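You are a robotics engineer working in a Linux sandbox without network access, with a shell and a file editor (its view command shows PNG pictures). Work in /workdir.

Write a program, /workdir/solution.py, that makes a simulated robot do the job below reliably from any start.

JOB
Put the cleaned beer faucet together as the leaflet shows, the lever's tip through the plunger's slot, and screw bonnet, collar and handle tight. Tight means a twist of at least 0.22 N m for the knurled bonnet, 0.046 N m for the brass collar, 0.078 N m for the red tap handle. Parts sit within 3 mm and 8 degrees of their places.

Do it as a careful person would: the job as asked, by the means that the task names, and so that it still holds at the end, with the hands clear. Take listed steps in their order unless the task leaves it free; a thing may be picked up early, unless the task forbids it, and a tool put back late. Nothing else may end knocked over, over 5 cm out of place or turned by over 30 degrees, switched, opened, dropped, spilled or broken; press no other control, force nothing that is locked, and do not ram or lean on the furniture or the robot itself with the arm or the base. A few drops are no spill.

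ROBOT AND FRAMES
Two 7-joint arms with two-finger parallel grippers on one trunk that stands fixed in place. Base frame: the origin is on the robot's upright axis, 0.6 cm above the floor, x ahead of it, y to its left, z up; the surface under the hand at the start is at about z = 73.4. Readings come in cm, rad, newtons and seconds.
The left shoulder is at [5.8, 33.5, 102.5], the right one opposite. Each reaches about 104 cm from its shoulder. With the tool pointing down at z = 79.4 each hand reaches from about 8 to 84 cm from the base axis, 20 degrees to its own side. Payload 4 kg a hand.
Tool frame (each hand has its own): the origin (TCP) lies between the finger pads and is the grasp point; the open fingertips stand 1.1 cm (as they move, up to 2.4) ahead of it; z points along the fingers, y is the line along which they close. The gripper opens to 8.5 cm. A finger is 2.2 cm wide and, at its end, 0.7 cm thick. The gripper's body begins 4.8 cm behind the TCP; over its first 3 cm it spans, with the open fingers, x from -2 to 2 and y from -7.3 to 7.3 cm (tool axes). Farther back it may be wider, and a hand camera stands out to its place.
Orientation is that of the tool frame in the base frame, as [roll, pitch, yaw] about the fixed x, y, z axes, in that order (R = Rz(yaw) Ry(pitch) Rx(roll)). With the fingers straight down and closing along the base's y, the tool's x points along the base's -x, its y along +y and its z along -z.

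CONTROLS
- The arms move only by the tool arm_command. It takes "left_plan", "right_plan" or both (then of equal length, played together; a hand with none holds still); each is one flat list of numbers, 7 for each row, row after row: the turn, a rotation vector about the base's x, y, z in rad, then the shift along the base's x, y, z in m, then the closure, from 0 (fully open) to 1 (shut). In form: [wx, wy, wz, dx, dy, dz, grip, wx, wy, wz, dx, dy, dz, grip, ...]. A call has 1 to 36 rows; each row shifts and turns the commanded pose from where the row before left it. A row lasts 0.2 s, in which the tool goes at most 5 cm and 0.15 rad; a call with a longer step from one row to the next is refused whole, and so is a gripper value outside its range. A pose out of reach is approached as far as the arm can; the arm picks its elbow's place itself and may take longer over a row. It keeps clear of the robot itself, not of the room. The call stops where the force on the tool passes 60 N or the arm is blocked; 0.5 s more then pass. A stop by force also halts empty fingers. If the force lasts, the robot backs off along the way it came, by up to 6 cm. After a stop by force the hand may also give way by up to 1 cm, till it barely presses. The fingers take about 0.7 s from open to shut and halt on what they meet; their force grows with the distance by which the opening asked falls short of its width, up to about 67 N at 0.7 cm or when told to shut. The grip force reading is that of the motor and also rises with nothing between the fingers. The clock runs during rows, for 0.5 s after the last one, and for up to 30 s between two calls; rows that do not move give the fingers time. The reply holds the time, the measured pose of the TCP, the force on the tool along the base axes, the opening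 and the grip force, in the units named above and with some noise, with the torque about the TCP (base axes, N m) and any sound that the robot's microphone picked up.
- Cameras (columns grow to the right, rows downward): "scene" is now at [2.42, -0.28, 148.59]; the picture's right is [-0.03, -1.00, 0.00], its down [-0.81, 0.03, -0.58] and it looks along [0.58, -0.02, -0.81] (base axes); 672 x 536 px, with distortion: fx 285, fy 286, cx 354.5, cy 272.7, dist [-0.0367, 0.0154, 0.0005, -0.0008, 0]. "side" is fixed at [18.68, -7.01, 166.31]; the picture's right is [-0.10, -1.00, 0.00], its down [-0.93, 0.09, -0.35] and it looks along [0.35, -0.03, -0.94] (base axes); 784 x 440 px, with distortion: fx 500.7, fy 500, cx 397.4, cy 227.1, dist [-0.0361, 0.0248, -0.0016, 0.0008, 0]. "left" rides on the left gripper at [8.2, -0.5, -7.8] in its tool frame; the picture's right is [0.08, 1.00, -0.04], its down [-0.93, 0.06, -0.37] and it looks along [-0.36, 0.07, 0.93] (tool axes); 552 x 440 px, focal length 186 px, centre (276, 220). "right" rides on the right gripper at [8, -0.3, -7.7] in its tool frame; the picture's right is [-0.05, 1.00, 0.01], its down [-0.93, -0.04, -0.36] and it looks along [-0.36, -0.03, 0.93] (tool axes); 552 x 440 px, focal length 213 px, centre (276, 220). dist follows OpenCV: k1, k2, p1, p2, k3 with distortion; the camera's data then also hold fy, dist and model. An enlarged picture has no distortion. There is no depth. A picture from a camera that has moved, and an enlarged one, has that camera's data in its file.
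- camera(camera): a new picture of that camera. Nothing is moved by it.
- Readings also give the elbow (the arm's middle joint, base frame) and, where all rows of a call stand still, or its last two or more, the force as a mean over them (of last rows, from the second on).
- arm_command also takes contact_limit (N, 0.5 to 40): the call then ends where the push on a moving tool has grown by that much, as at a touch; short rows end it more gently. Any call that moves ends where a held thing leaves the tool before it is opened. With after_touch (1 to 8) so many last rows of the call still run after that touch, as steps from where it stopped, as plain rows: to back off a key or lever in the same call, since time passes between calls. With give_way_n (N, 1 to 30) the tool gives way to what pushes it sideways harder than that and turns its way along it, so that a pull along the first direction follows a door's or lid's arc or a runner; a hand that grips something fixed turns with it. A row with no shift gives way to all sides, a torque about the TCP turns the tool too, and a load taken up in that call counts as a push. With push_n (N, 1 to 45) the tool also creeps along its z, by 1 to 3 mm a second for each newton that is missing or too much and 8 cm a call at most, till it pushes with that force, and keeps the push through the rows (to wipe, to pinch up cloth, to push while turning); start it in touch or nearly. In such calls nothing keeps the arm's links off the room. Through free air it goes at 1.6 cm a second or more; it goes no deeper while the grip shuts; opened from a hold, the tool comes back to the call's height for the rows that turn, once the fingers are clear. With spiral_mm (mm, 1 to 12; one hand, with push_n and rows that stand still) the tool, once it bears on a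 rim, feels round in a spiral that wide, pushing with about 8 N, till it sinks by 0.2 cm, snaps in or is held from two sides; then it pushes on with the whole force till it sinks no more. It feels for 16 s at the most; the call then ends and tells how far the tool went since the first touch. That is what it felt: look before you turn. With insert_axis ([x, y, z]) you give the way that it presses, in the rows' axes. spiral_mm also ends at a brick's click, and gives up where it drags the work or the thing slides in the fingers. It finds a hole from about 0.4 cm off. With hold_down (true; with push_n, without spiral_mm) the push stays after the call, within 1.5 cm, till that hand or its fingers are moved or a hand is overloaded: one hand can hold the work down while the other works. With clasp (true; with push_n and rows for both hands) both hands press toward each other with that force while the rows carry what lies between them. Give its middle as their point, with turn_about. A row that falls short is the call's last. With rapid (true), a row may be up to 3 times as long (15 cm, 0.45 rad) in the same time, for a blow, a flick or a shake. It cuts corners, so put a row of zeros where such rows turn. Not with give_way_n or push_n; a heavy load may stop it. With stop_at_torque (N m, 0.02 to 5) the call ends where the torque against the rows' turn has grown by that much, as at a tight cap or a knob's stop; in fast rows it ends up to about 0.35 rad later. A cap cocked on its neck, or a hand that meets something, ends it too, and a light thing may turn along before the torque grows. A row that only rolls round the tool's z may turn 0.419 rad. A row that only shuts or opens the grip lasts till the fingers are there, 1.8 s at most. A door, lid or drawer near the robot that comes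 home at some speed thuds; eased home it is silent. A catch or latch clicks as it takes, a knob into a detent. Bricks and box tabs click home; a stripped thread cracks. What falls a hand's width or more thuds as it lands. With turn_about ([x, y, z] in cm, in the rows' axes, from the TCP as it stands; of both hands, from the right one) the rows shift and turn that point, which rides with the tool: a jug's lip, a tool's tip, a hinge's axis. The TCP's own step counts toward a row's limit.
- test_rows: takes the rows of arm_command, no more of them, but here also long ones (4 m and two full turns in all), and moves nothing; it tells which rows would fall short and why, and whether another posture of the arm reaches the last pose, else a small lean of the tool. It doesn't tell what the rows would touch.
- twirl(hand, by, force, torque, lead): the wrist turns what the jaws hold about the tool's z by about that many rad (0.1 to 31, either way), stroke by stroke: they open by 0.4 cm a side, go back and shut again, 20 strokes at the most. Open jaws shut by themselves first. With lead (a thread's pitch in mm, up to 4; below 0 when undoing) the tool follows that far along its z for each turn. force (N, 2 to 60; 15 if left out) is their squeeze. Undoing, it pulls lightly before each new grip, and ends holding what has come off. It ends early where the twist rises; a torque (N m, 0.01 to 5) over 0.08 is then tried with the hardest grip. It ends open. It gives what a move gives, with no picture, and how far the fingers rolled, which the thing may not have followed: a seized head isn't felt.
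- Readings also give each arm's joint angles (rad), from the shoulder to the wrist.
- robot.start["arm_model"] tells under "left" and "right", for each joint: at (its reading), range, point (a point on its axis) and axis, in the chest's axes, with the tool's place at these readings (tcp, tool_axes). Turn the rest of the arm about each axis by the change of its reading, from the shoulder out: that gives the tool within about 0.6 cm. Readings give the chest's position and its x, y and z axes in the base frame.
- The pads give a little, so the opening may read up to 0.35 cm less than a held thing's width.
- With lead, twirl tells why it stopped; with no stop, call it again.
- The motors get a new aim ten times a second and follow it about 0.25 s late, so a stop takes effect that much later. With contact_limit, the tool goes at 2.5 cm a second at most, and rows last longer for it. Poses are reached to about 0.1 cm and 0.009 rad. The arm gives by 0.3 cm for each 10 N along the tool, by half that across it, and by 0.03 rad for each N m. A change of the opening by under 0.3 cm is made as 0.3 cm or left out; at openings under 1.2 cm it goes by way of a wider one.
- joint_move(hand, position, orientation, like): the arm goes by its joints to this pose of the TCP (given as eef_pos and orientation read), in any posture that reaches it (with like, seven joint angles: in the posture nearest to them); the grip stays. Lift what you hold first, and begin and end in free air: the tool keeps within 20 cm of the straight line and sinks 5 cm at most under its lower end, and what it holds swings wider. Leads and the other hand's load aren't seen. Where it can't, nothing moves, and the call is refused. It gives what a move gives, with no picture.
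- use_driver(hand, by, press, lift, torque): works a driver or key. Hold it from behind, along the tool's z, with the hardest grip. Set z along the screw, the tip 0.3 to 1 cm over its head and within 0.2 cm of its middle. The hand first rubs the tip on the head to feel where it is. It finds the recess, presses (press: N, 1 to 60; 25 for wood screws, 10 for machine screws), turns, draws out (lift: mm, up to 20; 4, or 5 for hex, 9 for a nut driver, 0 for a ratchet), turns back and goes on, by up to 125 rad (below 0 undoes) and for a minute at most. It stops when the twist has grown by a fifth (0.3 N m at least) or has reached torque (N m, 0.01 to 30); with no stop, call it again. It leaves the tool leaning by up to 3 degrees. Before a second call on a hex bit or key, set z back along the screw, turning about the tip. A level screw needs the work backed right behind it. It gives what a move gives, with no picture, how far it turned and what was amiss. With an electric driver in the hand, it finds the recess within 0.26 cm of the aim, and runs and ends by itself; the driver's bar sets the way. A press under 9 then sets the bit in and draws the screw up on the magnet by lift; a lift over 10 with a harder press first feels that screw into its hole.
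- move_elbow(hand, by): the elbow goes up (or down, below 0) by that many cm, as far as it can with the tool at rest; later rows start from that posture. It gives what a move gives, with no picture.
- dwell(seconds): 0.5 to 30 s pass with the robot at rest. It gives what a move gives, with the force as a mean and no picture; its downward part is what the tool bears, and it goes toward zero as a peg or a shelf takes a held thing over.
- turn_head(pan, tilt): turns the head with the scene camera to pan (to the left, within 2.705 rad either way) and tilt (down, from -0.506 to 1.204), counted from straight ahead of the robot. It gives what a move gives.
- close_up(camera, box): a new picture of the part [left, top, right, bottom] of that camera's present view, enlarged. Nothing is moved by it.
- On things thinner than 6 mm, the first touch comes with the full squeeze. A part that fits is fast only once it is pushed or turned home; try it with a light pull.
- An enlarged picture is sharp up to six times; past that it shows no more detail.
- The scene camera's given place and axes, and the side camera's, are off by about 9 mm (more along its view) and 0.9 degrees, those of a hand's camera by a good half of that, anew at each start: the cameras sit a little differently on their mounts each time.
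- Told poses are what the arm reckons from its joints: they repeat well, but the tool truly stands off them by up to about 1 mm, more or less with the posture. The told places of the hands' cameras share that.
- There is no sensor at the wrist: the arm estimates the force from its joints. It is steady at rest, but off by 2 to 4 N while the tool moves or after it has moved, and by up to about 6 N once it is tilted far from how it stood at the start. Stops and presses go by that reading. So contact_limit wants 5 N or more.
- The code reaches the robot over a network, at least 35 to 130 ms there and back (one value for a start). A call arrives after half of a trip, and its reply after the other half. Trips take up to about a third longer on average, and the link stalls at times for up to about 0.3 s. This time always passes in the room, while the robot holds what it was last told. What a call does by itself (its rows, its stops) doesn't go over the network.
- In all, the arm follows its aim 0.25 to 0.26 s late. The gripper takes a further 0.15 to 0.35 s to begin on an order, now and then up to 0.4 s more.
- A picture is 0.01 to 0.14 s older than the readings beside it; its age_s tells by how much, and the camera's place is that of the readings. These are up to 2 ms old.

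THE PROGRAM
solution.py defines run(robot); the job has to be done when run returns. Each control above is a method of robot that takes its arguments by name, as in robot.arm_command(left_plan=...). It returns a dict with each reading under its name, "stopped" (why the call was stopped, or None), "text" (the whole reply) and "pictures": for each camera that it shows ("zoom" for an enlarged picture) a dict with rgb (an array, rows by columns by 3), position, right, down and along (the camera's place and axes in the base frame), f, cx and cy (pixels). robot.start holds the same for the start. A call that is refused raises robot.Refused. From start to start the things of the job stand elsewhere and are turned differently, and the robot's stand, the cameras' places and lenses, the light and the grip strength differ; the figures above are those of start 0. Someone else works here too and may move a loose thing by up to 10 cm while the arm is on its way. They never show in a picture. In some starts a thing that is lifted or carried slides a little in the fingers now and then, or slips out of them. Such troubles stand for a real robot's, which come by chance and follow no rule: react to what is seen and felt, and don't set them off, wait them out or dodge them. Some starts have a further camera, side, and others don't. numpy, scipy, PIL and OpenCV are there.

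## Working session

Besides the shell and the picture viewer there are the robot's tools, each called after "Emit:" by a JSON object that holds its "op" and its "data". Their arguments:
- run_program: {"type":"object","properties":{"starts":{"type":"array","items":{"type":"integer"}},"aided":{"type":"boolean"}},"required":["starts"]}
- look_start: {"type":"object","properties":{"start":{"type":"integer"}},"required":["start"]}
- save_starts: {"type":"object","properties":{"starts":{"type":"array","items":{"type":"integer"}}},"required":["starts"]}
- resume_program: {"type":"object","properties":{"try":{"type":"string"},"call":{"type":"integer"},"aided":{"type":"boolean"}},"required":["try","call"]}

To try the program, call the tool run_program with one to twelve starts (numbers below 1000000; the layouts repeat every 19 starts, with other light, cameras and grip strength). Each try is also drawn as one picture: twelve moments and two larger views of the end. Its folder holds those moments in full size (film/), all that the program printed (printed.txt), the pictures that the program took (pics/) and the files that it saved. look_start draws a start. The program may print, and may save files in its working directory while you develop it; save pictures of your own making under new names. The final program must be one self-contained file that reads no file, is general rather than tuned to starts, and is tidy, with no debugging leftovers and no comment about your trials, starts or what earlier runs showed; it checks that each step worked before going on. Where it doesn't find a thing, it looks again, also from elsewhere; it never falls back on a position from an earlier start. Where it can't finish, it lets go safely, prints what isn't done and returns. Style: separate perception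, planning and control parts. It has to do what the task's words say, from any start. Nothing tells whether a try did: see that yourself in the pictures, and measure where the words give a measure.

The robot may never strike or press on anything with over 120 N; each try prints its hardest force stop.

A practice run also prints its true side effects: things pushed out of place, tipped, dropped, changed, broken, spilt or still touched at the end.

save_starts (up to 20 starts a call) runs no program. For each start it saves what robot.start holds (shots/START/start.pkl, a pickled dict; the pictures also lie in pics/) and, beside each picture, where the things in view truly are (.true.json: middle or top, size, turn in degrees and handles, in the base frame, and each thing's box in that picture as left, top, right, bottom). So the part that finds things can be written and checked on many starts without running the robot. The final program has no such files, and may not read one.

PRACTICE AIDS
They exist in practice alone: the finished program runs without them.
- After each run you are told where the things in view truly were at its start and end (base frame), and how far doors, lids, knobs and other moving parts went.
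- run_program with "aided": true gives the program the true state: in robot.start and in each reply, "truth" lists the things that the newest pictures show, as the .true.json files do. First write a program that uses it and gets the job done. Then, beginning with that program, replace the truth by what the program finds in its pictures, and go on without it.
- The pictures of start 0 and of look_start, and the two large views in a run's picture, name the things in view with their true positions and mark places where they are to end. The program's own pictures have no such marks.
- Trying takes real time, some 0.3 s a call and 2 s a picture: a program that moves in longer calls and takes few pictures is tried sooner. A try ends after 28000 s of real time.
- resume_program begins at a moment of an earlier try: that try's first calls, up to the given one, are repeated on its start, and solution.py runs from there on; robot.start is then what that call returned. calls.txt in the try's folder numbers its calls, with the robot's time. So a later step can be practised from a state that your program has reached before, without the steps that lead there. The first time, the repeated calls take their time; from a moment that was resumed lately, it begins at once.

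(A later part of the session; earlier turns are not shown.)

View /workdir/tmp/m.png

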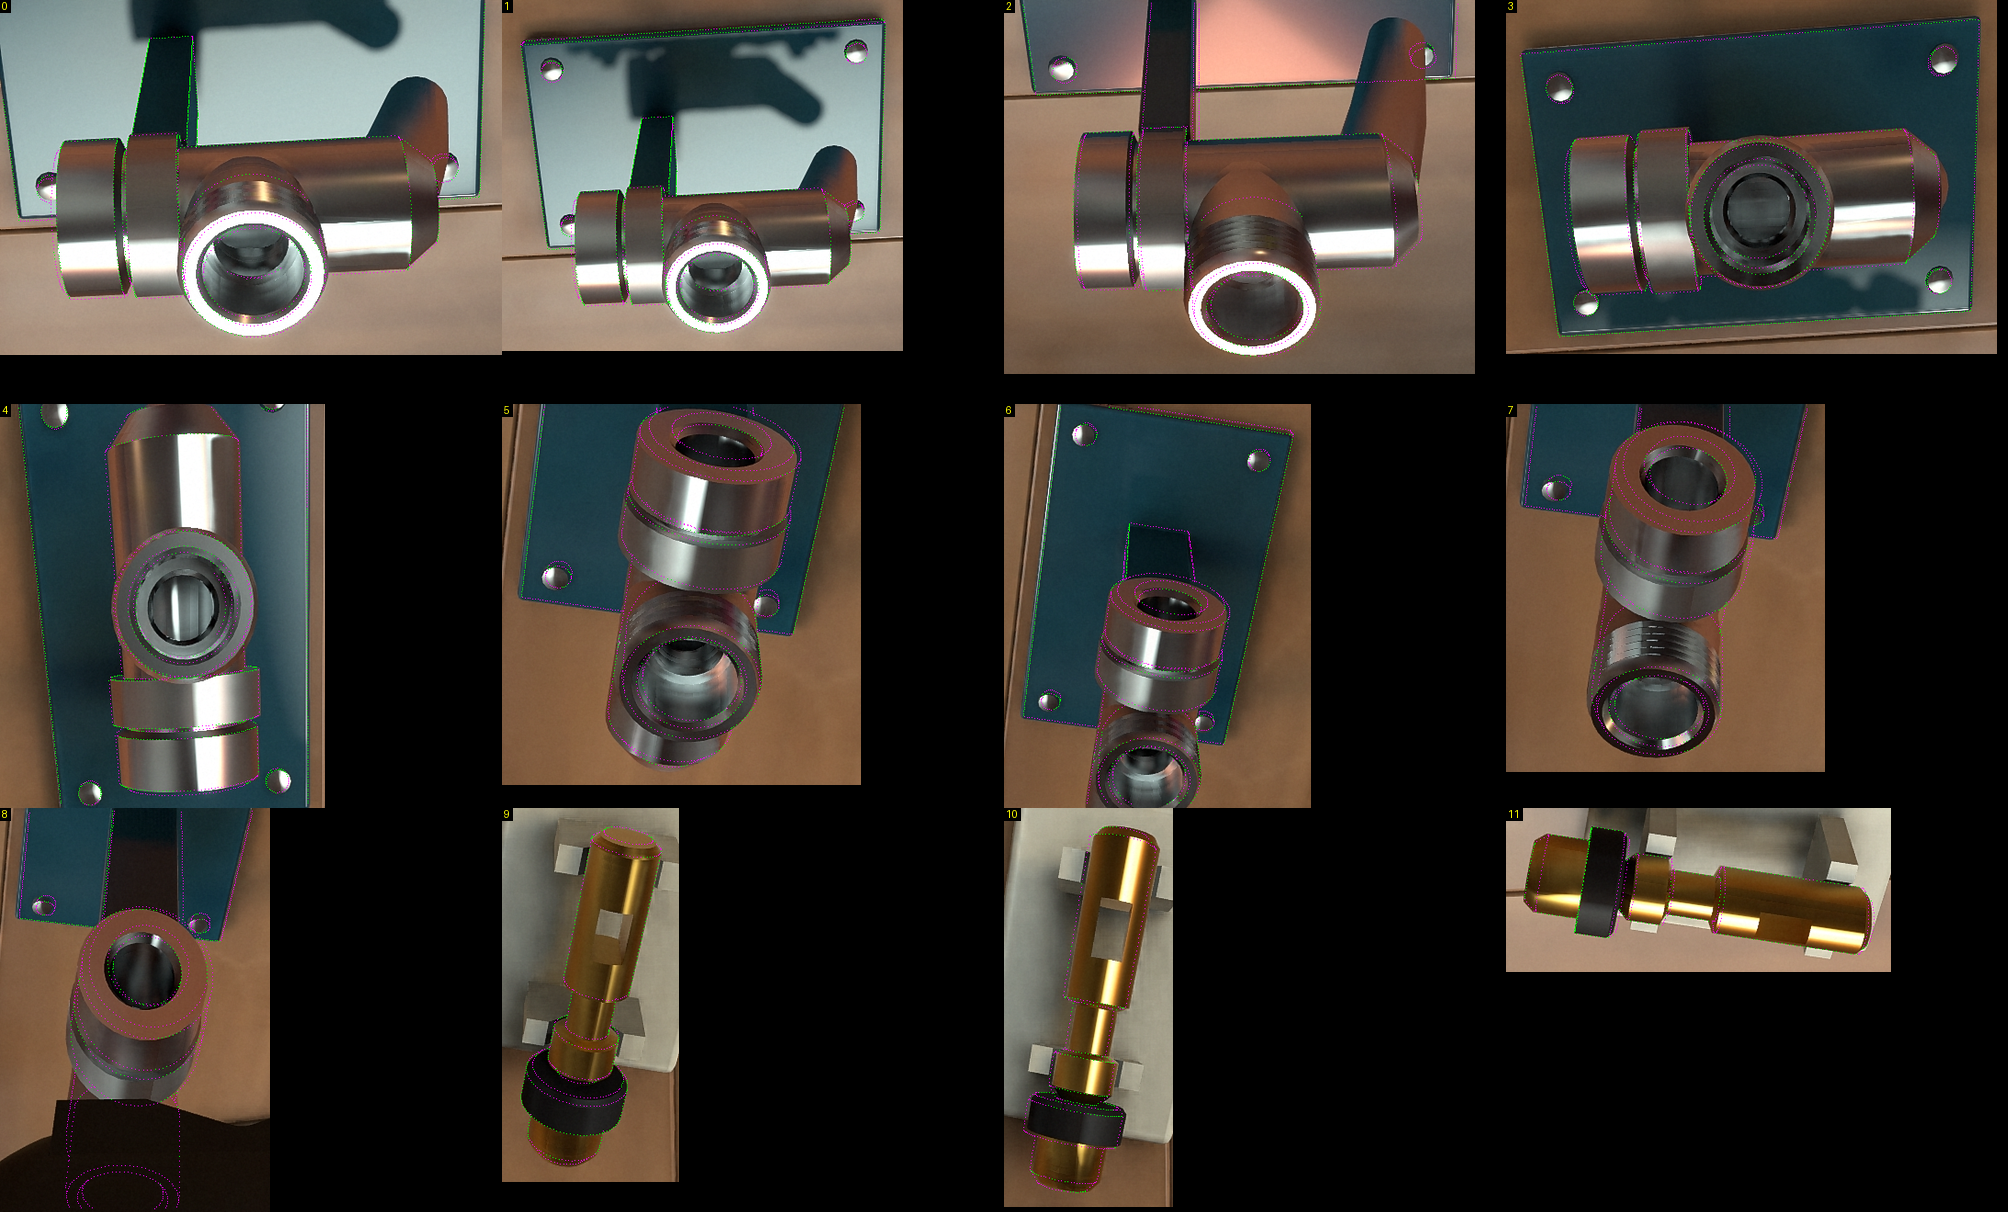

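```bash
cd /workdir && ls && ls src dev runs && for f in src/*.py; do echo "#### $f"; cat $f; done
```

```text
__pycache__
dev
layouts.txt
pics
runs
shots
solution.py
src
start0
tmp
dev:
base.py
cal1.py
cal2.py
cal3.py
e1.py
e2.py
e3.py
e4.py
fitlib.py
hooks.py
m.py
meas0.py
meas1.py
meas2.py
mk.sh
util.py

runs:
002_start1
003_start0
004_start0
005_start0
006_start0
006_start1
006_start2
006_start3
006_start4
006_start5
006_start6
006_start7
006_start8
006_start9
007_start10
007_start11
007_start12
007_start13
007_start14
007_start15
007_start16
007_start17
007_start18
007_start19
008_start0

src:
a_head.py
b_solids.py
d_view.py
k_arm.py
#### src/a_head.py
"""Assemble the beer faucet: plunger, lever, two washers, bonnet, collar, handle.

Lengths are in cm and angles in rad, in the robot's base frame unless said otherwise.
"""
import cv2
import numpy as np
from scipy import ndimage
from scipy.spatial import ConvexHull
from scipy.spatial.transform import Rotation

X, Y, Z = np.eye(3)
DOWN = np.diag([-1.0, 1.0, -1.0])


def unit(v):
    v = np.asarray(v, float)
    return v / np.maximum(np.linalg.norm(v, axis=-1, keepdims=True), 1e-12)


def turn(vector):
    return Rotation.from_rotvec(vector).as_matrix()


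def turn_vector(matrix):
    return Rotation.from_matrix(matrix).as_rotvec()


def turn_between(a, b):
    """The least turn that takes direction a into direction b."""
    return turn(unit(np.cross(a, b)) * angle_between(a, b))


def angle_between(a, b):
    return float(np.arctan2(np.linalg.norm(np.cross(a, b)), np.dot(a, b)))


def heading(v):
    return float(np.arctan2(v[1], v[0]))


def wrapped(angle, period=2 * np.pi):
    return (angle + period / 2) % period - period / 2


def level(v):
    return np.asarray(v, float) * [1, 1, 0]


def length(v):
    return float(np.linalg.norm(v))


#### src/b_solids.py
# ======================================================================================
# Shapes
# ======================================================================================

CREASE = np.cos(np.radians(19))


class Turned:
    """A solid of revolution about z; the profile (r, z) runs anticlockwise round its section."""

    CELL = 0.01

    def __init__(self, profile, origin=(0, 0, 0), axes=np.eye(3), drawn=True):
        self.profile = np.array(profile, float)
        self.origin, self.axes, self.drawn = np.array(origin, float), np.array(axes), drawn
        self.sides = np.roll(self.profile, -1, axis=0) - self.profile
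        self.normals = unit(self.sides[:, ::-1] * [1, -1])
        self.bottom, top = self.profile[:, 1].min(), self.profile[:, 1].max()
        self.middle = Z * (self.bottom + top) / 2
        self.radius = np.hypot(self.profile[:, 0].max(), (top - self.bottom) / 2)
        cells = np.round((self.profile - [0, self.bottom]) / self.CELL).astype(np.int32) + [0, 2]
        section = np.zeros(cells.max(axis=0)[::-1] + 3, np.uint8)
        cv2.fillPoly(section, [cells.astype(np.int32)], 1)
        self.section = cv2.erode(section, np.ones((3, 3), np.uint8), iterations=2) > 0

    def contains(self, points):
        column = np.hypot(points[..., 0], points[..., 1]) / self.CELL + 0.5
        row = (points[..., 2] - self.bottom) / self.CELL + 2.5
        rows, columns = self.section.shape
        return self.section[np.clip(row, 0, rows - 1).astype(int),
                            np.minimum(column, columns - 1).astype(int)]

    def edges(self, eye, spacing):
        """Points and tangents of the creases and contours that face the eye."""
        points, tangents = [np.zeros((0, 3))], [np.zeros((0, 3))]
        away, bearing = max(np.hypot(eye[0], eye[1]), 1e-6), heading(eye)
        for i, (r, z) in enumerate(self.profile):
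            before, after, side = self.normals[i - 1], self.normals[i], self.sides[i]
            if r > 0:
                around = np.linspace(0, 2 * np.pi, int(2 * np.pi * r / spacing) + 6, False)
                sight = np.c_[away * np.cos(around - bearing) - r, np.full_like(around, eye[2] - z)]
                first, second = sight @ before > 0, sight @ after > 0
                around = around[first | second if before @ after < CREASE else first ^ second]
                cos, sin = np.cos(around), np.sin(around)
                points.append(np.c_[r * cos, r * sin, np.full_like(cos, z)])
                tangents.append(np.c_[-sin, cos, np.zeros_like(cos)])
            if abs(after[0]) > 0.05 and 2 * r + side[0] > 0:
                cosine = (r + after[1] * (z - eye[2]) / after[0]) / away
                count = int(length(side) / spacing + 0.5)
                if abs(cosine) < 1 and count:
                    share = (np.arange(count)[:, None] + 0.5) / count
                    for angle in bearing + np.arccos(cosine) * np.array([-1, 1]):
                        out = np.array([np.cos(angle), np.sin(angle), 0])
                        run = out * side[0] + Z * side[1]
                        points.append(out * r + Z * z + share * run)
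                        tangents.append(np.tile(unit(run), (count, 1)))
        return np.vstack(points), np.vstack(tangents)


class Hull:
    """The convex solid spanned by some corners."""

    def __init__(self, corners, drawn=True):
        self.corners, self.drawn = np.array(corners, float), drawn
        self.origin, self.axes = np.zeros(3), np.eye(3)
        self.middle = (self.corners.min(axis=0) + self.corners.max(axis=0)) / 2
        self.radius = np.linalg.norm(self.corners - self.middle, axis=1).max()
        hull = ConvexHull(self.corners)
        self.planes = np.unique(hull.equations.round(5), axis=0)
        self.ridges = {}
        for face, (corners, others) in enumerate(zip(hull.simplices, hull.neighbors)):
            for k, other in enumerate(others):
                first, second = hull.equations[face, :3], hull.equations[other, :3]
                if first @ second < 0.9999:
                    self.ridges[tuple(sorted(np.delete(corners, k)))] = first, second

    def contains(self, points):
        return (points @ self.planes[:, :3].T + self.planes[:, 3] < -0.012).all(axis=-1)

    def edges(self, eye, spacing):
        """Points and tangents of the creases and contours that face the eye."""
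        points, tangents = [np.zeros((0, 3))], [np.zeros((0, 3))]
        for ends in sorted(self.ridges):
            (start, end), (first, second) = self.corners[list(ends)], self.ridges[ends]
            facing = int(first @ (eye - start) > 0) + int(second @ (eye - start) > 0)
            if facing == 1 or (facing == 2 and first @ second < CREASE):
                count = max(1, int(length(end - start) / spacing))
                points.append(start + (np.arange(count)[:, None] + 0.5) / count * (end - start))
                tangents.append(np.tile(unit(end - start), (count, 1)))
        return np.vstack(points), np.vstack(tangents)


def block(xs, ys, zs, drawn=True):
    return Hull([(x, y, z) for x in xs for y in ys for z in zs], drawn)


class Body:
    """A thing made of solids, with its place, its axes and its size relative to the drawing."""

    def __init__(self, solids, position, axes=np.eye(3), scale=1.0):
        self.solids, self.scale = solids, scale
        self.position, self.axes = np.array(position, float), np.array(axes, float)
        self.support = 0.0

    @property
    def axis(self):
        return self.axes[:, 2]

    def at(self, local):
        return self.position + self.scale * np.asarray(local, float) @ self.axes.T

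    def local(self, points):
        return (points - self.position) @ self.axes / self.scale

    def moved(self, shift=(0, 0, 0), spin=(0, 0, 0), growth=0.0):
        return Body(self.solids, self.position + shift, turn(spin) @ self.axes,
                    self.scale * (1 + growth))

    def hides(self, points, eye):
        """Which of the points the body hides from the eye."""
        hidden = np.zeros(len(points), bool)
        points, eye = self.local(points), self.local(eye)
        for solid in self.solids:
            starts = (points - solid.origin) @ solid.axes
            rays = unit(eye - points) @ solid.axes
            nearest = ((solid.middle - starts) * rays).sum(axis=1)
            chord = solid.radius ** 2 - ((solid.middle - starts) ** 2).sum(axis=1) + nearest ** 2
            chord = np.sqrt(np.maximum(chord, 0))
            near, far = np.maximum(nearest - chord, 0.02), nearest + chord
            open_ = np.flatnonzero((far > near) & ~hidden)
            steps = near[open_, None] + (far - near)[open_, None] * np.linspace(0, 1, 36) ** 1.6
            probes = starts[open_, None] + steps[..., None] * rays[open_, None]
            hidden[open_] = solid.contains(probes).any(axis=1)
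        return hidden

    def outline(self, eye, spacing, screens=()):
        """The edges seen from the eye, as points and tangents in the body's own frame."""
        points, tangents = [], []
        for solid in self.solids:
            if solid.drawn:
                p, t = solid.edges((self.local(eye) - solid.origin) @ solid.axes, spacing)
                points.append(solid.origin + p @ solid.axes.T)
                tangents.append(t @ solid.axes.T)
        points, tangents = np.vstack(points), np.vstack(tangents)
        for body in (self, *screens):
            seen = ~body.hides(self.at(points), eye)
            points, tangents = points[seen], tangents[seen]
        return points, tangents


#### src/d_view.py
# ======================================================================================
# Perception: pictures and outline fitting
# ======================================================================================

class Mount:
    """How a camera truly sits against its told pose: a shift and a turn in its own axes."""

    def __init__(self):
        self.error = np.zeros(6)


class View:
    """One picture together with its camera."""

    def __init__(self, picture, mount):
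        self.rgb, self.mount = np.asarray(picture["rgb"], np.uint8), mount
        self.f, self.centre = picture["f"], np.array([picture["cx"], picture["cy"]]) - 0.5
        self.size = np.array(self.rgb.shape[1::-1])
        self.told_position = np.array(picture["position"], float)
        axes = np.column_stack([picture[name] for name in ("right", "down", "along")])
        self.told_axes = Rotation.from_matrix(axes).as_matrix()
        self.tone = cv2.GaussianBlur(np.sqrt(self.rgb.astype(np.float32) + 10), (0, 0), 0.8)
        steps = np.linalg.norm(self.tone[::3, 2::3] - self.tone[::3, :-2:3], axis=2) / 2
        self.grain = max(float(np.median(steps)), 0.02)

    def pose(self, error=None):
        error = self.mount.error if error is None else error
        return self.told_position + self.told_axes @ error[:3], self.told_axes @ turn(error[3:])

    @property
    def eye(self):
        return self.pose()[0]

    def project(self, points, error=None):
        eye, axes = self.pose(error)
        seen = (points - eye) @ axes
        return self.centre + self.f * seen[..., :2] / np.maximum(seen[..., 2:], 1e-3)

    def ray(self, pixels):
        offsets = (np.asarray(pixels, float) - self.centre) / self.f
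        return unit(np.insert(offsets, 2, 1.0, axis=-1) @ self.pose()[1].T)

    def on_level(self, pixels, height):
        rays, eye = self.ray(pixels), self.eye
        return eye + rays * (height - eye[2]) / rays[..., 2:]

    def shows(self, pixels, margin=3):
        return ((pixels > margin) & (pixels < self.size - 1 - margin)).all(axis=-1)

    def pixel_size(self, point):
        eye, axes = self.pose()
        return max((point - eye) @ axes[:, 2], 1.0) / self.f

    def sample(self, image, pixels):
        return cv2.remap(image, pixels.astype(np.float32), None, cv2.INTER_LINEAR,
                         borderMode=cv2.BORDER_REPLICATE)


class Trace:
    """A body's outline laid over a view, with the picture's edge strength across each point."""

    def __init__(self, body, view, reach, screens=(), gap=5.0):
        self.body, self.view, self.reach = body, view, reach
        local, tangents = body.outline(view.eye, gap * view.pixel_size(body.position), screens)
        pixels = view.project(body.at(local))
        along = view.project(body.at(local + 0.01 * tangents)) - pixels
        shortening = np.linalg.norm(along, axis=1) * view.pixel_size(body.position) / 0.01
        keep = view.shows(pixels) & (shortening > 0.2)
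        self.local, self.pixels, along = local[keep], pixels[keep], unit(along[keep])
        self.normals = along[:, ::-1] * [1, -1]
        self.offsets = np.arange(-reach, reach + 1.0)
        self.strength = np.zeros((len(self.local), len(self.offsets)))
        if len(self.local):
            across = np.arange(-reach - 1, reach + 2.0)[:, None] * self.normals[:, None]
            lines = [view.sample(view.tone, (self.pixels + k * along)[:, None] + across)
                     for k in (-2, -1, 0, 1, 2)]
            mean = np.mean(lines, axis=0)
            slope = np.linalg.norm(mean[:, 2:] - mean[:, :-2], axis=2) / 2
            stray = np.linalg.norm(lines[4] + lines[3] - lines[1] - lines[0], axis=2)[:, 1:-1] / 6
            self.strength = np.maximum(slope - stray, 0) / view.grain

    def nearest_edges(self, spread):
        """For each point, the offset in pixels of the likeliest edge, and a weight for it."""
        s = self.strength
        peaks = (s[:, 1:-1] >= s[:, :-2]) & (s[:, 1:-1] > s[:, 2:]) & (s[:, 1:-1] > 1.5)
        trust = peaks * s[:, 1:-1] ** 2 / (s[:, 1:-1] ** 2 + 16)
        rank = trust * s[:, 1:-1] ** 0.25 * np.exp(-0.5 * (self.offsets[1:-1] / spread) ** 2)
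        rows, best = np.arange(len(s)), rank.argmax(axis=1)
        left, middle, right = (s[rows, best + k] for k in range(3))
        fraction = 0.5 * (right - left) / np.maximum(2 * middle - left - right, 1e-6)
        return self.offsets[best + 1] + np.clip(fraction, -0.5, 0.5), trust[rows, best]


#### src/k_arm.py
# ======================================================================================
# Control: one arm with its camera
# ======================================================================================

class Setback(Exception):
    """A step did not work out; it may be tried again."""


class Arm:
    OPEN = 8.5

    def __init__(self, robot, side):
        self.robot, self.side = robot, side
        self.sign = 1 if side == "left" else -1
        self.shoulder = np.array(robot.start["chest position"]) + [5.8, 33.5 * self.sign, 0]
        self.mount = Mount()
        self._read(robot.start)
        self.opening = min(self.width, self.OPEN)
        self.camera_seats = []
        picture = robot.start["pictures"].get(side) or robot.camera(camera=side)["pictures"][side]
        self.lens = lens_of(picture)
        self._view(picture)

    # ---- readings

    def _read(self, reply):
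        def reading(name):
            return np.array(reply[f"{self.side}_{name}"], float)

        self.reply = reply
        self.position = reading("eef_pos")
        self.axes = Rotation.from_euler("xyz", reading("orientation")).as_matrix()
        self.force = reading("mean force" if f"{self.side}_mean force" in reply else "force")
        self.moment, self.joints = reading("moment"), reading("joint angles")
        self.width, self.squeeze = float(reading("width")), float(reading("gripper_force"))
        return reply

    def call(self, control, **arguments):
        reply = self._read(getattr(self.robot, control)(**arguments))
        trace(self, control, arguments)  # DEV
        return reply

    # ---- camera

    def _view(self, picture):
        view = View(picture, self.mount)
        self.camera_seats.append(self.axes.T @ np.c_[view.told_axes, view.told_position - self.position])
        seat = np.median(self.camera_seats, axis=0)
        self.camera_axes, self.camera_place = Rotation.from_matrix(seat[:, :3]).as_matrix(), seat[:, 3]
        view.width = self.width
        keep(self, view, picture)  # DEV
        return view

    def tool_in(self, view):
        """The tool's pose at the moment of a picture."""
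        axes = view.told_axes @ self.camera_axes.T
        return view.told_position - axes @ self.camera_place, axes

    def look(self, point, span):
        """An enlarged picture that shows at least `span` cm round the point."""
        seen = ((point - self.position) @ self.axes - self.camera_place) @ self.camera_axes
        seen = (seen - self.mount.error[:3]) @ turn(self.mount.error[3:])
        reply = self.robot.close_up(camera=self.side, box=zoom_box(self.lens, seen, span))
        return self._view(reply["pictures"]["zoom"])

    # ---- moves

    def split(self, axes):
        """An orientation as a lean off the vertical and a yaw within the wrist's range."""
        lean = turn_between(-Z, axes[:, 2])
        yaw = heading(-(lean.T @ axes)[:, 0])
        return np.r_[turn_vector(lean), wrapped(yaw - 1.6 * self.sign) + 1.6 * self.sign]

    def rows(self, stations, step):
        """Rows that lead from the present pose through the given (position, axes) stations."""
        rows, position, axes = [], self.position, self.axes
        for goal, goal_axes in stations:
            start, end = self.split(axes), self.split(goal_axes)
            swing = length((end - start)[:3]) + abs(end[3] - start[3])
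            count = int(np.ceil(max(length(goal - position) / step, swing / 0.14, 1)))
            for k in range(1, count + 1):
                between = start + (end - start) * k / count
                following = turn(between[:3]) @ pointing_down(between[3])
                rows.append(np.r_[turn_vector(following @ axes.T), (goal - position) / count / 100])
                axes = following
            position = goal
        return rows

    def play(self, rows, **options):
        closure = float(np.clip(1 - self.opening / self.OPEN, 0, 1))
        for first in range(0, len(rows), 36):
            plan = [float(v) for row in rows[first:first + 36] for v in (*row, closure)]
            reply = self.call("arm_command", **{f"{self.side}_plan": plan}, **options)
            if reply["stopped"]:
                break
        return reply

    def rest(self, rows=2, **options):
        return self.play([np.zeros(6)] * rows, **options)

    def follow(self, stations, step=4.5, rest=0):
        """Go through stations in free air."""
        reply = self.play(self.rows(stations, step) + [np.zeros(6)] * rest)
        goal, axes = stations[-1]
        if reply["stopped"]:
            raise Setback(reply["stopped"])
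        if length(goal - self.position) > 0.8 or length(turn_vector(axes @ self.axes.T)) > 0.06:
            raise Setback(f"the {self.side} hand fell short of its goal")

    def move(self, position, axes=None, step=4.5, rest=0):
        self.follow([(np.array(position, float), self.axes if axes is None else axes)], step, rest)

    def settle(self, position, axes, tolerance=0.025):
        """Take out what is left of the pose error after a move."""
        for _ in range(4):
            shift, spin = position - self.position, turn_vector(axes @ self.axes.T)
            if length(shift) < tolerance and length(spin) < 0.006:
                return
            self.play(self.rows([(position, axes)], 1.0) + [np.zeros(6)])

    def shift(self, by, step=0.5, rest=0, **options):
        count = int(np.ceil(max(length(by) / step, 1)))
        return self.play([np.r_[0, 0, 0, np.asarray(by) / count / 100]] * count
                         + [np.zeros(6)] * rest, **options)

    def jaws(self, opening, rest=2):
        self.opening = opening
        self.rest(rest)


def pointing_down(yaw):
    return turn(Z * yaw) @ DOWN


def zoom_box(lens, seen, span):
    """The part of a camera's view that holds `span` cm round a point given in its axes."""
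    f, centre, size = lens
    middle = centre + f * seen[:2] / seen[2]
    zoom = np.clip(size[1] * seen[2] ** 2 / (2 * span * f * length(seen)), 1.05, 6)
    half = size / zoom / 2
    middle = np.clip(middle, half, size - half)
    return [float(v) for v in (*(middle - half), *(middle + half))]


def lens_of(picture):
    return picture["f"], np.array([picture["cx"], picture["cy"]]), np.array(np.shape(picture["rgb"])[1::-1])


class Head:
    """The scene camera on the head."""

    def __init__(self, robot):
        self.robot, self.mount = robot, Mount()
        robot.turn_head(pan=0.0, tilt=0.9)
        self.picture = robot.camera(camera="scene")["pictures"]["scene"]

    def look(self, point, span):
        eye, axes = View(self.picture, self.mount).pose()
        box = zoom_box(lens_of(self.picture), (point - eye) @ axes, span)
        picture = self.robot.close_up(camera="scene", box=box)["pictures"]["zoom"]
        view = View(picture, self.mount)
        keep(None, view, picture)  # DEV
        return view
```

```bash
cd /workdir && for f in dev/hooks.py dev/fitlib.py dev/util.py dev/m.py dev/mk.sh dev/cal2.py; do echo "#### $f"; cat $f; done
```

```text
#### dev/hooks.py

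import pickle
np.set_printoptions(precision=3, suppress=True, linewidth=220)
_LOG=open('log.txt','w'); _print=print
def print(*a): _print(*a,file=_LOG,flush=True)
KEPT=[]; TAG=['']; TRUTH={}
SKIP=('t:','left_','right_','chest','head pan','left joints','right joints')
def trace(arm, control, a):
    r=arm.reply
    for t in r.get('truth',[]) or []: TRUTH[t['name']]=t
    extra=' | '.join(l for l in r['text'].split('\n') if not l.startswith(SKIP))
    opts={k:(np.round(v,3).tolist() if not isinstance(v,(str,bool)) else v) for k,v in a.items() if not k.endswith('_plan') and k!='hand'}
    plan=a.get(arm.side+'_plan'); d=''
    if plan: P=np.reshape(plan,(-1,7)); d='n%d d%s'%(len(P),np.round(P[:,3:6].sum(0)*100,2))
    s=arm.split(arm.axes)
    print(f"  [{r['t']:.1f}] {arm.side[0]} {control if control!='arm_command' else ''} {d} {opts or ''} p{np.round(arm.position,2)} lean{np.round(s[:2],3)} yaw{s[3]:.3f} f{np.round(arm.force,1)} mz{arm.moment[2]:.2f} w{arm.width} g{arm.squeeze} {extra}")
def keep(arm, view, picture):
    d={k:v for k,v in picture.items() if k!='rgb'}
    KEPT.append(dict(pic=d,tag=TAG[0],side=arm.side if arm else 'scene',p=arm.position if arm else None,R=arm.axes if arm else None,w=arm.width if arm else None,e=view.mount.error.copy(),sum=int(view.rgb.sum()),truth=dict(TRUTH)))
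    view.number=len(KEPT)-1
def dump(): pickle.dump(KEPT,open('kept.pkl','wb'))
def tag(t): TAG[0]=t; print('##',t)
def true(name):
    t=TRUTH.get(name); print('   TRUE',name,t and (t['centre'],t['yaw'],t['tilt'],t['foot_top_z'],{k:v for k,v in t.items() if k not in('name','centre','yaw','tilt','foot_top_z','size','box')})); return t
#### dev/fitlib.py
import sys,pickle; sys.path.insert(0,'/workdir/dev')
import glob
for _f in sorted(glob.glob('/workdir/src/[a-z]_*.py')): exec(compile(open(_f).read(),_f,'exec'))
from util import montage, load
np.set_printoptions(precision=3, suppress=True, linewidth=200)
def overlay(view,bodies,screens=(),k=1,gap=4.0,crop=None):
    im=cv2.resize(view.rgb,None,fx=k,fy=k,interpolation=cv2.INTER_CUBIC)
    allp=[]
    for b in bodies:
        t=Trace(b,view,4,[x for x in list(bodies)+list(screens) if x is not b],gap)
        if not len(t.local): continue
        o,w=t.nearest_edges(2)
        for p,oo,ww in zip(t.pixels,o,w):
            q=(p+.5)*k-.5; allp.append(q)
            im[int(round(q[1])),int(round(q[0]))]=(0,255,0) if abs(oo)<1.2 and ww>.2 else (255,0,255)
            if k>1: cv2.circle(im,(int(round(q[0]*16)),int(round(q[1]*16))),12,(0,255,0) if abs(oo)<1.2 and ww>.2 else (255,0,255),-1,cv2.LINE_AA,4)
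    if crop and allp:
        allp=np.array(allp); a=np.maximum(allp.min(0)-crop,0).astype(int); b=(allp.max(0)+crop).astype(int); im=im[a[1]:b[1],a[0]:b[0]]
    return im
def genfit(make,x0,sig,spreads=(8,5,3,2,1.5,1.5),verbose=True):
    """make(x)-> list of (body,view,error,screens). Slow generic fit, shape may depend on x."""
    from scipy.spatial import cKDTree
    x=np.array(x0,float); sig=np.array(sig,float)
    for sp in spreads:
        items=make(x); tr=[]
        for b,v,e,sc in items:
            v.mount.error=e; t=Trace(b,v,int(2*sp+2),sc); tr.append((t,)+t.nearest_edges(sp))
        J=[]
        for i in range(len(x)):
            h=sig[i]*1e-3; x2=x.copy(); x2[i]+=h; col=[]
            for (b,v,e,sc),(t,o,w),(b0,_,e0,_) in zip(make(x2),tr,items):
                loc=t.local
                if b.solids is not b0.solids and len(loc):
                    v.mount.error=e0
                    if not hasattr(t,'idx'):
                        t.eye=b0.local(v.eye); t.sp=5*v.pixel_size(b0.position)
                        t.raw=[s.origin+s.edges((t.eye-s.origin)@s.axes,t.sp)[0]@s.axes.T for s in b0.solids if s.drawn]
                        t.idx=cKDTree(np.vstack(t.raw)).query(loc)[1]
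                    raw=[]
                    for s,s0,r0 in zip([s for s in b.solids if s.drawn],[s for s in b0.solids if s.drawn],t.raw):
                        same=np.array_equal(s.origin,s0.origin) and (np.array_equal(s.profile,s0.profile) if hasattr(s,'profile') else np.array_equal(s.corners,s0.corners))
                        r=r0 if same else s.origin+s.edges((t.eye-s.origin)@s.axes,t.sp)[0]@s.axes.T
                        raw.append(r if r.shape==r0.shape and np.abs(r-r0).max(initial=0)<50*h else r0)
                    loc=np.vstack(raw)[t.idx]
                col.append(((v.project(b.at(loc),e)-t.pixels)*t.normals).sum(1)/1e-3)
            J.append(np.concatenate(col))
        J=np.array(J).T; o=np.concatenate([a[1] for a in tr]); w=np.concatenate([a[2] for a in tr])
        d=np.zeros(len(x)); z=(x-x0)/sig
        for it in range(8):
            r=o-J@d; ww=w/(1+(r/(sp*.4))**2)**2*.1
            H=J.T@(J*ww[:,None])+np.eye(len(x)); d=np.linalg.solve(H,J.T@(ww*o)-z)
        x=x+d*sig; r=o-J@d
        if verbose: print(sp,'n',len(o),'inl',round(float((w*(abs(r)<1.2)).mean()),3),'rms',round(float(np.sqrt((ww*r*r).sum()/ww.sum())),3))
    for b,v,e,sc in make(x): v.mount.error=e
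    return x,np.sqrt(np.diag(np.linalg.inv(H)))*sig
def kept(run):
    """views of a run, matched to the saved pictures"""
    import json
    from PIL import Image
    d=glob.glob(f'/workdir/runs/{run}')[0]; K=pickle.load(open(d+'/kept.pkl','rb'))
    files=sorted(glob.glob(d+'/pics/*.png'),key=lambda f:int(f.split('/')[-1].split('_')[0]))
    meta=[json.load(open(f[:-4]+'.json')) for f in files]; out=[]; used=set()
    for i,k in enumerate(K):
        for j,(f,m) in enumerate(zip(files,meta)):
            if j not in used and m['f']==k['pic']['f'] and m['cx']==k['pic']['cx'] and m['cy']==k['pic']['cy'] and np.allclose(m['position'],k['pic']['position']) and m.get('age_s')==k['pic'].get('age_s'):
                used.add(j); mt=Mount(); mt.error=k['e']; v=View(dict(k['pic'],rgb=np.array(Image.open(f).convert('RGB'))),mt)
                v.k=k; v.tag=k['tag']; v.side=k['side']; v.width=k['w']; v.file=f; v.number=i; v.truth=k['truth']; out.append(v); break
    return out
#### dev/util.py
import json, numpy as np
from PIL import Image
def load(p):
    d=json.load(open(p+'.json')); 
    for k in ('position','right','down','along'): d[k]=np.array(d[k],float)
    d['rgb']=np.array(Image.open(p+'.png').convert('RGB')); return d
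def ray(c,u,v):
    d=c['along']+c['right']*(u-c['cx'])/c['f']+c['down']*(v-c['cy'])/c.get('fy',c['f']); return c['position'],d/np.linalg.norm(d)
def tri(rays):
    A=np.zeros((3,3));b=np.zeros(3)
    for o,d in rays:
        M=np.eye(3)-np.outer(d,d);A+=M;b+=M@o
    p=np.linalg.solve(A,b); return p,[round(float(np.linalg.norm(np.cross(p-o,d))),3) for o,d in rays]
def montage(files,out,cols=3,scale=1.0,label=True):
    from PIL import ImageDraw
    ims=[Image.open(f).convert('RGB') if isinstance(f,str) else Image.fromarray(f) for f in files]
    w=max(i.width for i in ims);h=max(i.height for i in ims)
    w=int(w*scale);h=int(h*scale)
    W=Image.new('RGB',(w*min(cols,len(ims)),h*((len(ims)+cols-1)//cols)))
    for i,m in enumerate(ims):
        m=m.resize((int(m.width*scale),int(m.height*scale)),Image.LANCZOS)
        if label: 
            t=files[i].split('/')[-1][:-4] if isinstance(files[i],str) else str(i)
            if isinstance(label,list): t=str(label[i])
            d=ImageDraw.Draw(m); d.rectangle([0,0,6*len(t)+4,12],fill=(0,0,0)); d.text((2,0),t,fill=(255,255,0))
        W.paste(m,(w*(i%cols),h*(i//cols)))
    W.save(out)
#### dev/m.py
import sys,glob; sys.path.insert(0,'/workdir/dev')
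from util import montage
# usage: m.py run cols scale ids...
run=glob.glob(f'/workdir/runs/{sys.argv[1]}*')[0]
fs=[]
for i in sys.argv[4:]:
    if '-' in i and i[0].isdigit():
        a,b=map(int,i.split('-')); fs+=[f for f in sorted(glob.glob(run+'/pics/*.png'),key=lambda f:int(f.split('/')[-1].split('_')[0])) if a<=int(f.split('/')[-1].split('_')[0])<=b]
    elif i.isdigit(): fs+=sorted(glob.glob(run+f'/pics/{int(i):03d}_*.png'))
    else: fs+=sorted(glob.glob(run+'/'+i))
montage(fs,'/workdir/tmp/m.png',int(sys.argv[2]),float(sys.argv[3])); print(len(fs))
#### dev/mk.sh
#!/bin/bash
cd /workdir; cat src/[a-z]_*.py dev/hooks.py "$@" > solution.py; python3 -m py_compile solution.py; date
#### dev/cal2.py
from fitlib import *
from functools import lru_cache
LOG=pickle.load(open('/workdir/runs/005_start0/log_cal.pkl','rb')); C=pickle.load(open('/workdir/tmp/cal0.pkl','rb'))
@lru_cache(200)
def pads(w,tip0,half,thick,ln,rc,dy,w0,lean):
    tip=tip0-5.715+np.sqrt(5.715**2-((w-w0)/2)**2)
    a=np.linspace(0,np.pi/2,7)
    side=[(half,-ln)]+[(half-rc+rc*np.cos(t),-rc+rc*np.sin(t)) for t in a]
    return [Hull([(sx*x,sy*(w/2+dy+y+lean*(z+2)),tip+z) for x,z in side for sx in(1,-1) for y in (0,thick)]) for sy in (1,-1)]
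@lru_cache(200)
def ring(ro,ri,h): return [Turned([(ri,0),(ro,0),(ro,h),(ri,h)])]
ims=[];out={}
for side in ('left','right'):
    m=Mount(); LL=[l for l in LOG if l['side']==side]
    for l in LL: l['v']=View(l['pic'],m)
    # told mount
    Rm=Rotation.from_matrix([l['R'].T@l['v'].told_axes for l in LL]).mean().as_matrix(); tm=np.mean([l['R'].T@(l['v'].told_position-l['p']) for l in LL],0)
    print(side,tm,np.std([l['R'].T@(l['v'].told_position-l['p']) for l in LL],0))
    def make(x):
        return [(Body(ring(*x[12:15]),x[6:9]),l['v'],x[:6],()) for l in LL if l['tag']=='rings']+[(Body(ring(*x[15:18]),x[9:12]),l['v'],x[:6],()) for l in LL if l['tag']=='rings']
    x0=np.r_[C[side][:6],C[side][6:]-[0,0,.15],48.8,5.1,75.12,.93,.55,.3,.93,.55,.5]
    x,s=genfit(make,x0,[.5]*3+[.02]*3+[.3]*6+[.1]*6,spreads=(4,2,1.5,1.5))
    print(x[:3],np.degrees(x[3:6]),x[6:],'\n',s[:3],np.degrees(s[3:6])); e=x[:6]; out[side]=dict(e=e,Rm=Rm,tm=tm)
    def tool(l): R=l['v'].told_axes@Rm.T; return l['v'].told_position-R@tm,R
    F=[l for l in LL if l['tag']=='finger']
    make2=lambda x:[(Body(pads(l['w'],*x[:8]),*tool(l)),l['v'],e+x[8:],()) for l in F]
    x,s=genfit(make2,np.r_[2.4,1.1,.75,3.75,.4,0,1.06,0,np.zeros(6)],[.1]*6+[.3,.01]+[1e-4]*3+[1e-6]*3,spreads=(10,6,4,2,1.5,1.5))
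    print(x[:8],s[:8])
    x2,s=genfit(make2,x,[1e-4,1e-4,.1,1e-4,.1,.1,.3,.01]+[.5]*3+[.02]*3,spreads=(4,2,1.5,1.5))
    print(x2[:8],x2[8:11],np.degrees(x2[11:]),s[8:11],np.degrees(s[11:]))
    for i in (0,1,4):
        b,v,ee,_=make2(x)[i]; m.error=ee; ims.append(overlay(v,[b]))
montage(ims,'/workdir/tmp/m.png',3,1.1); pickle.dump(out,open('/workdir/tmp/cal1.pkl','wb'))
```

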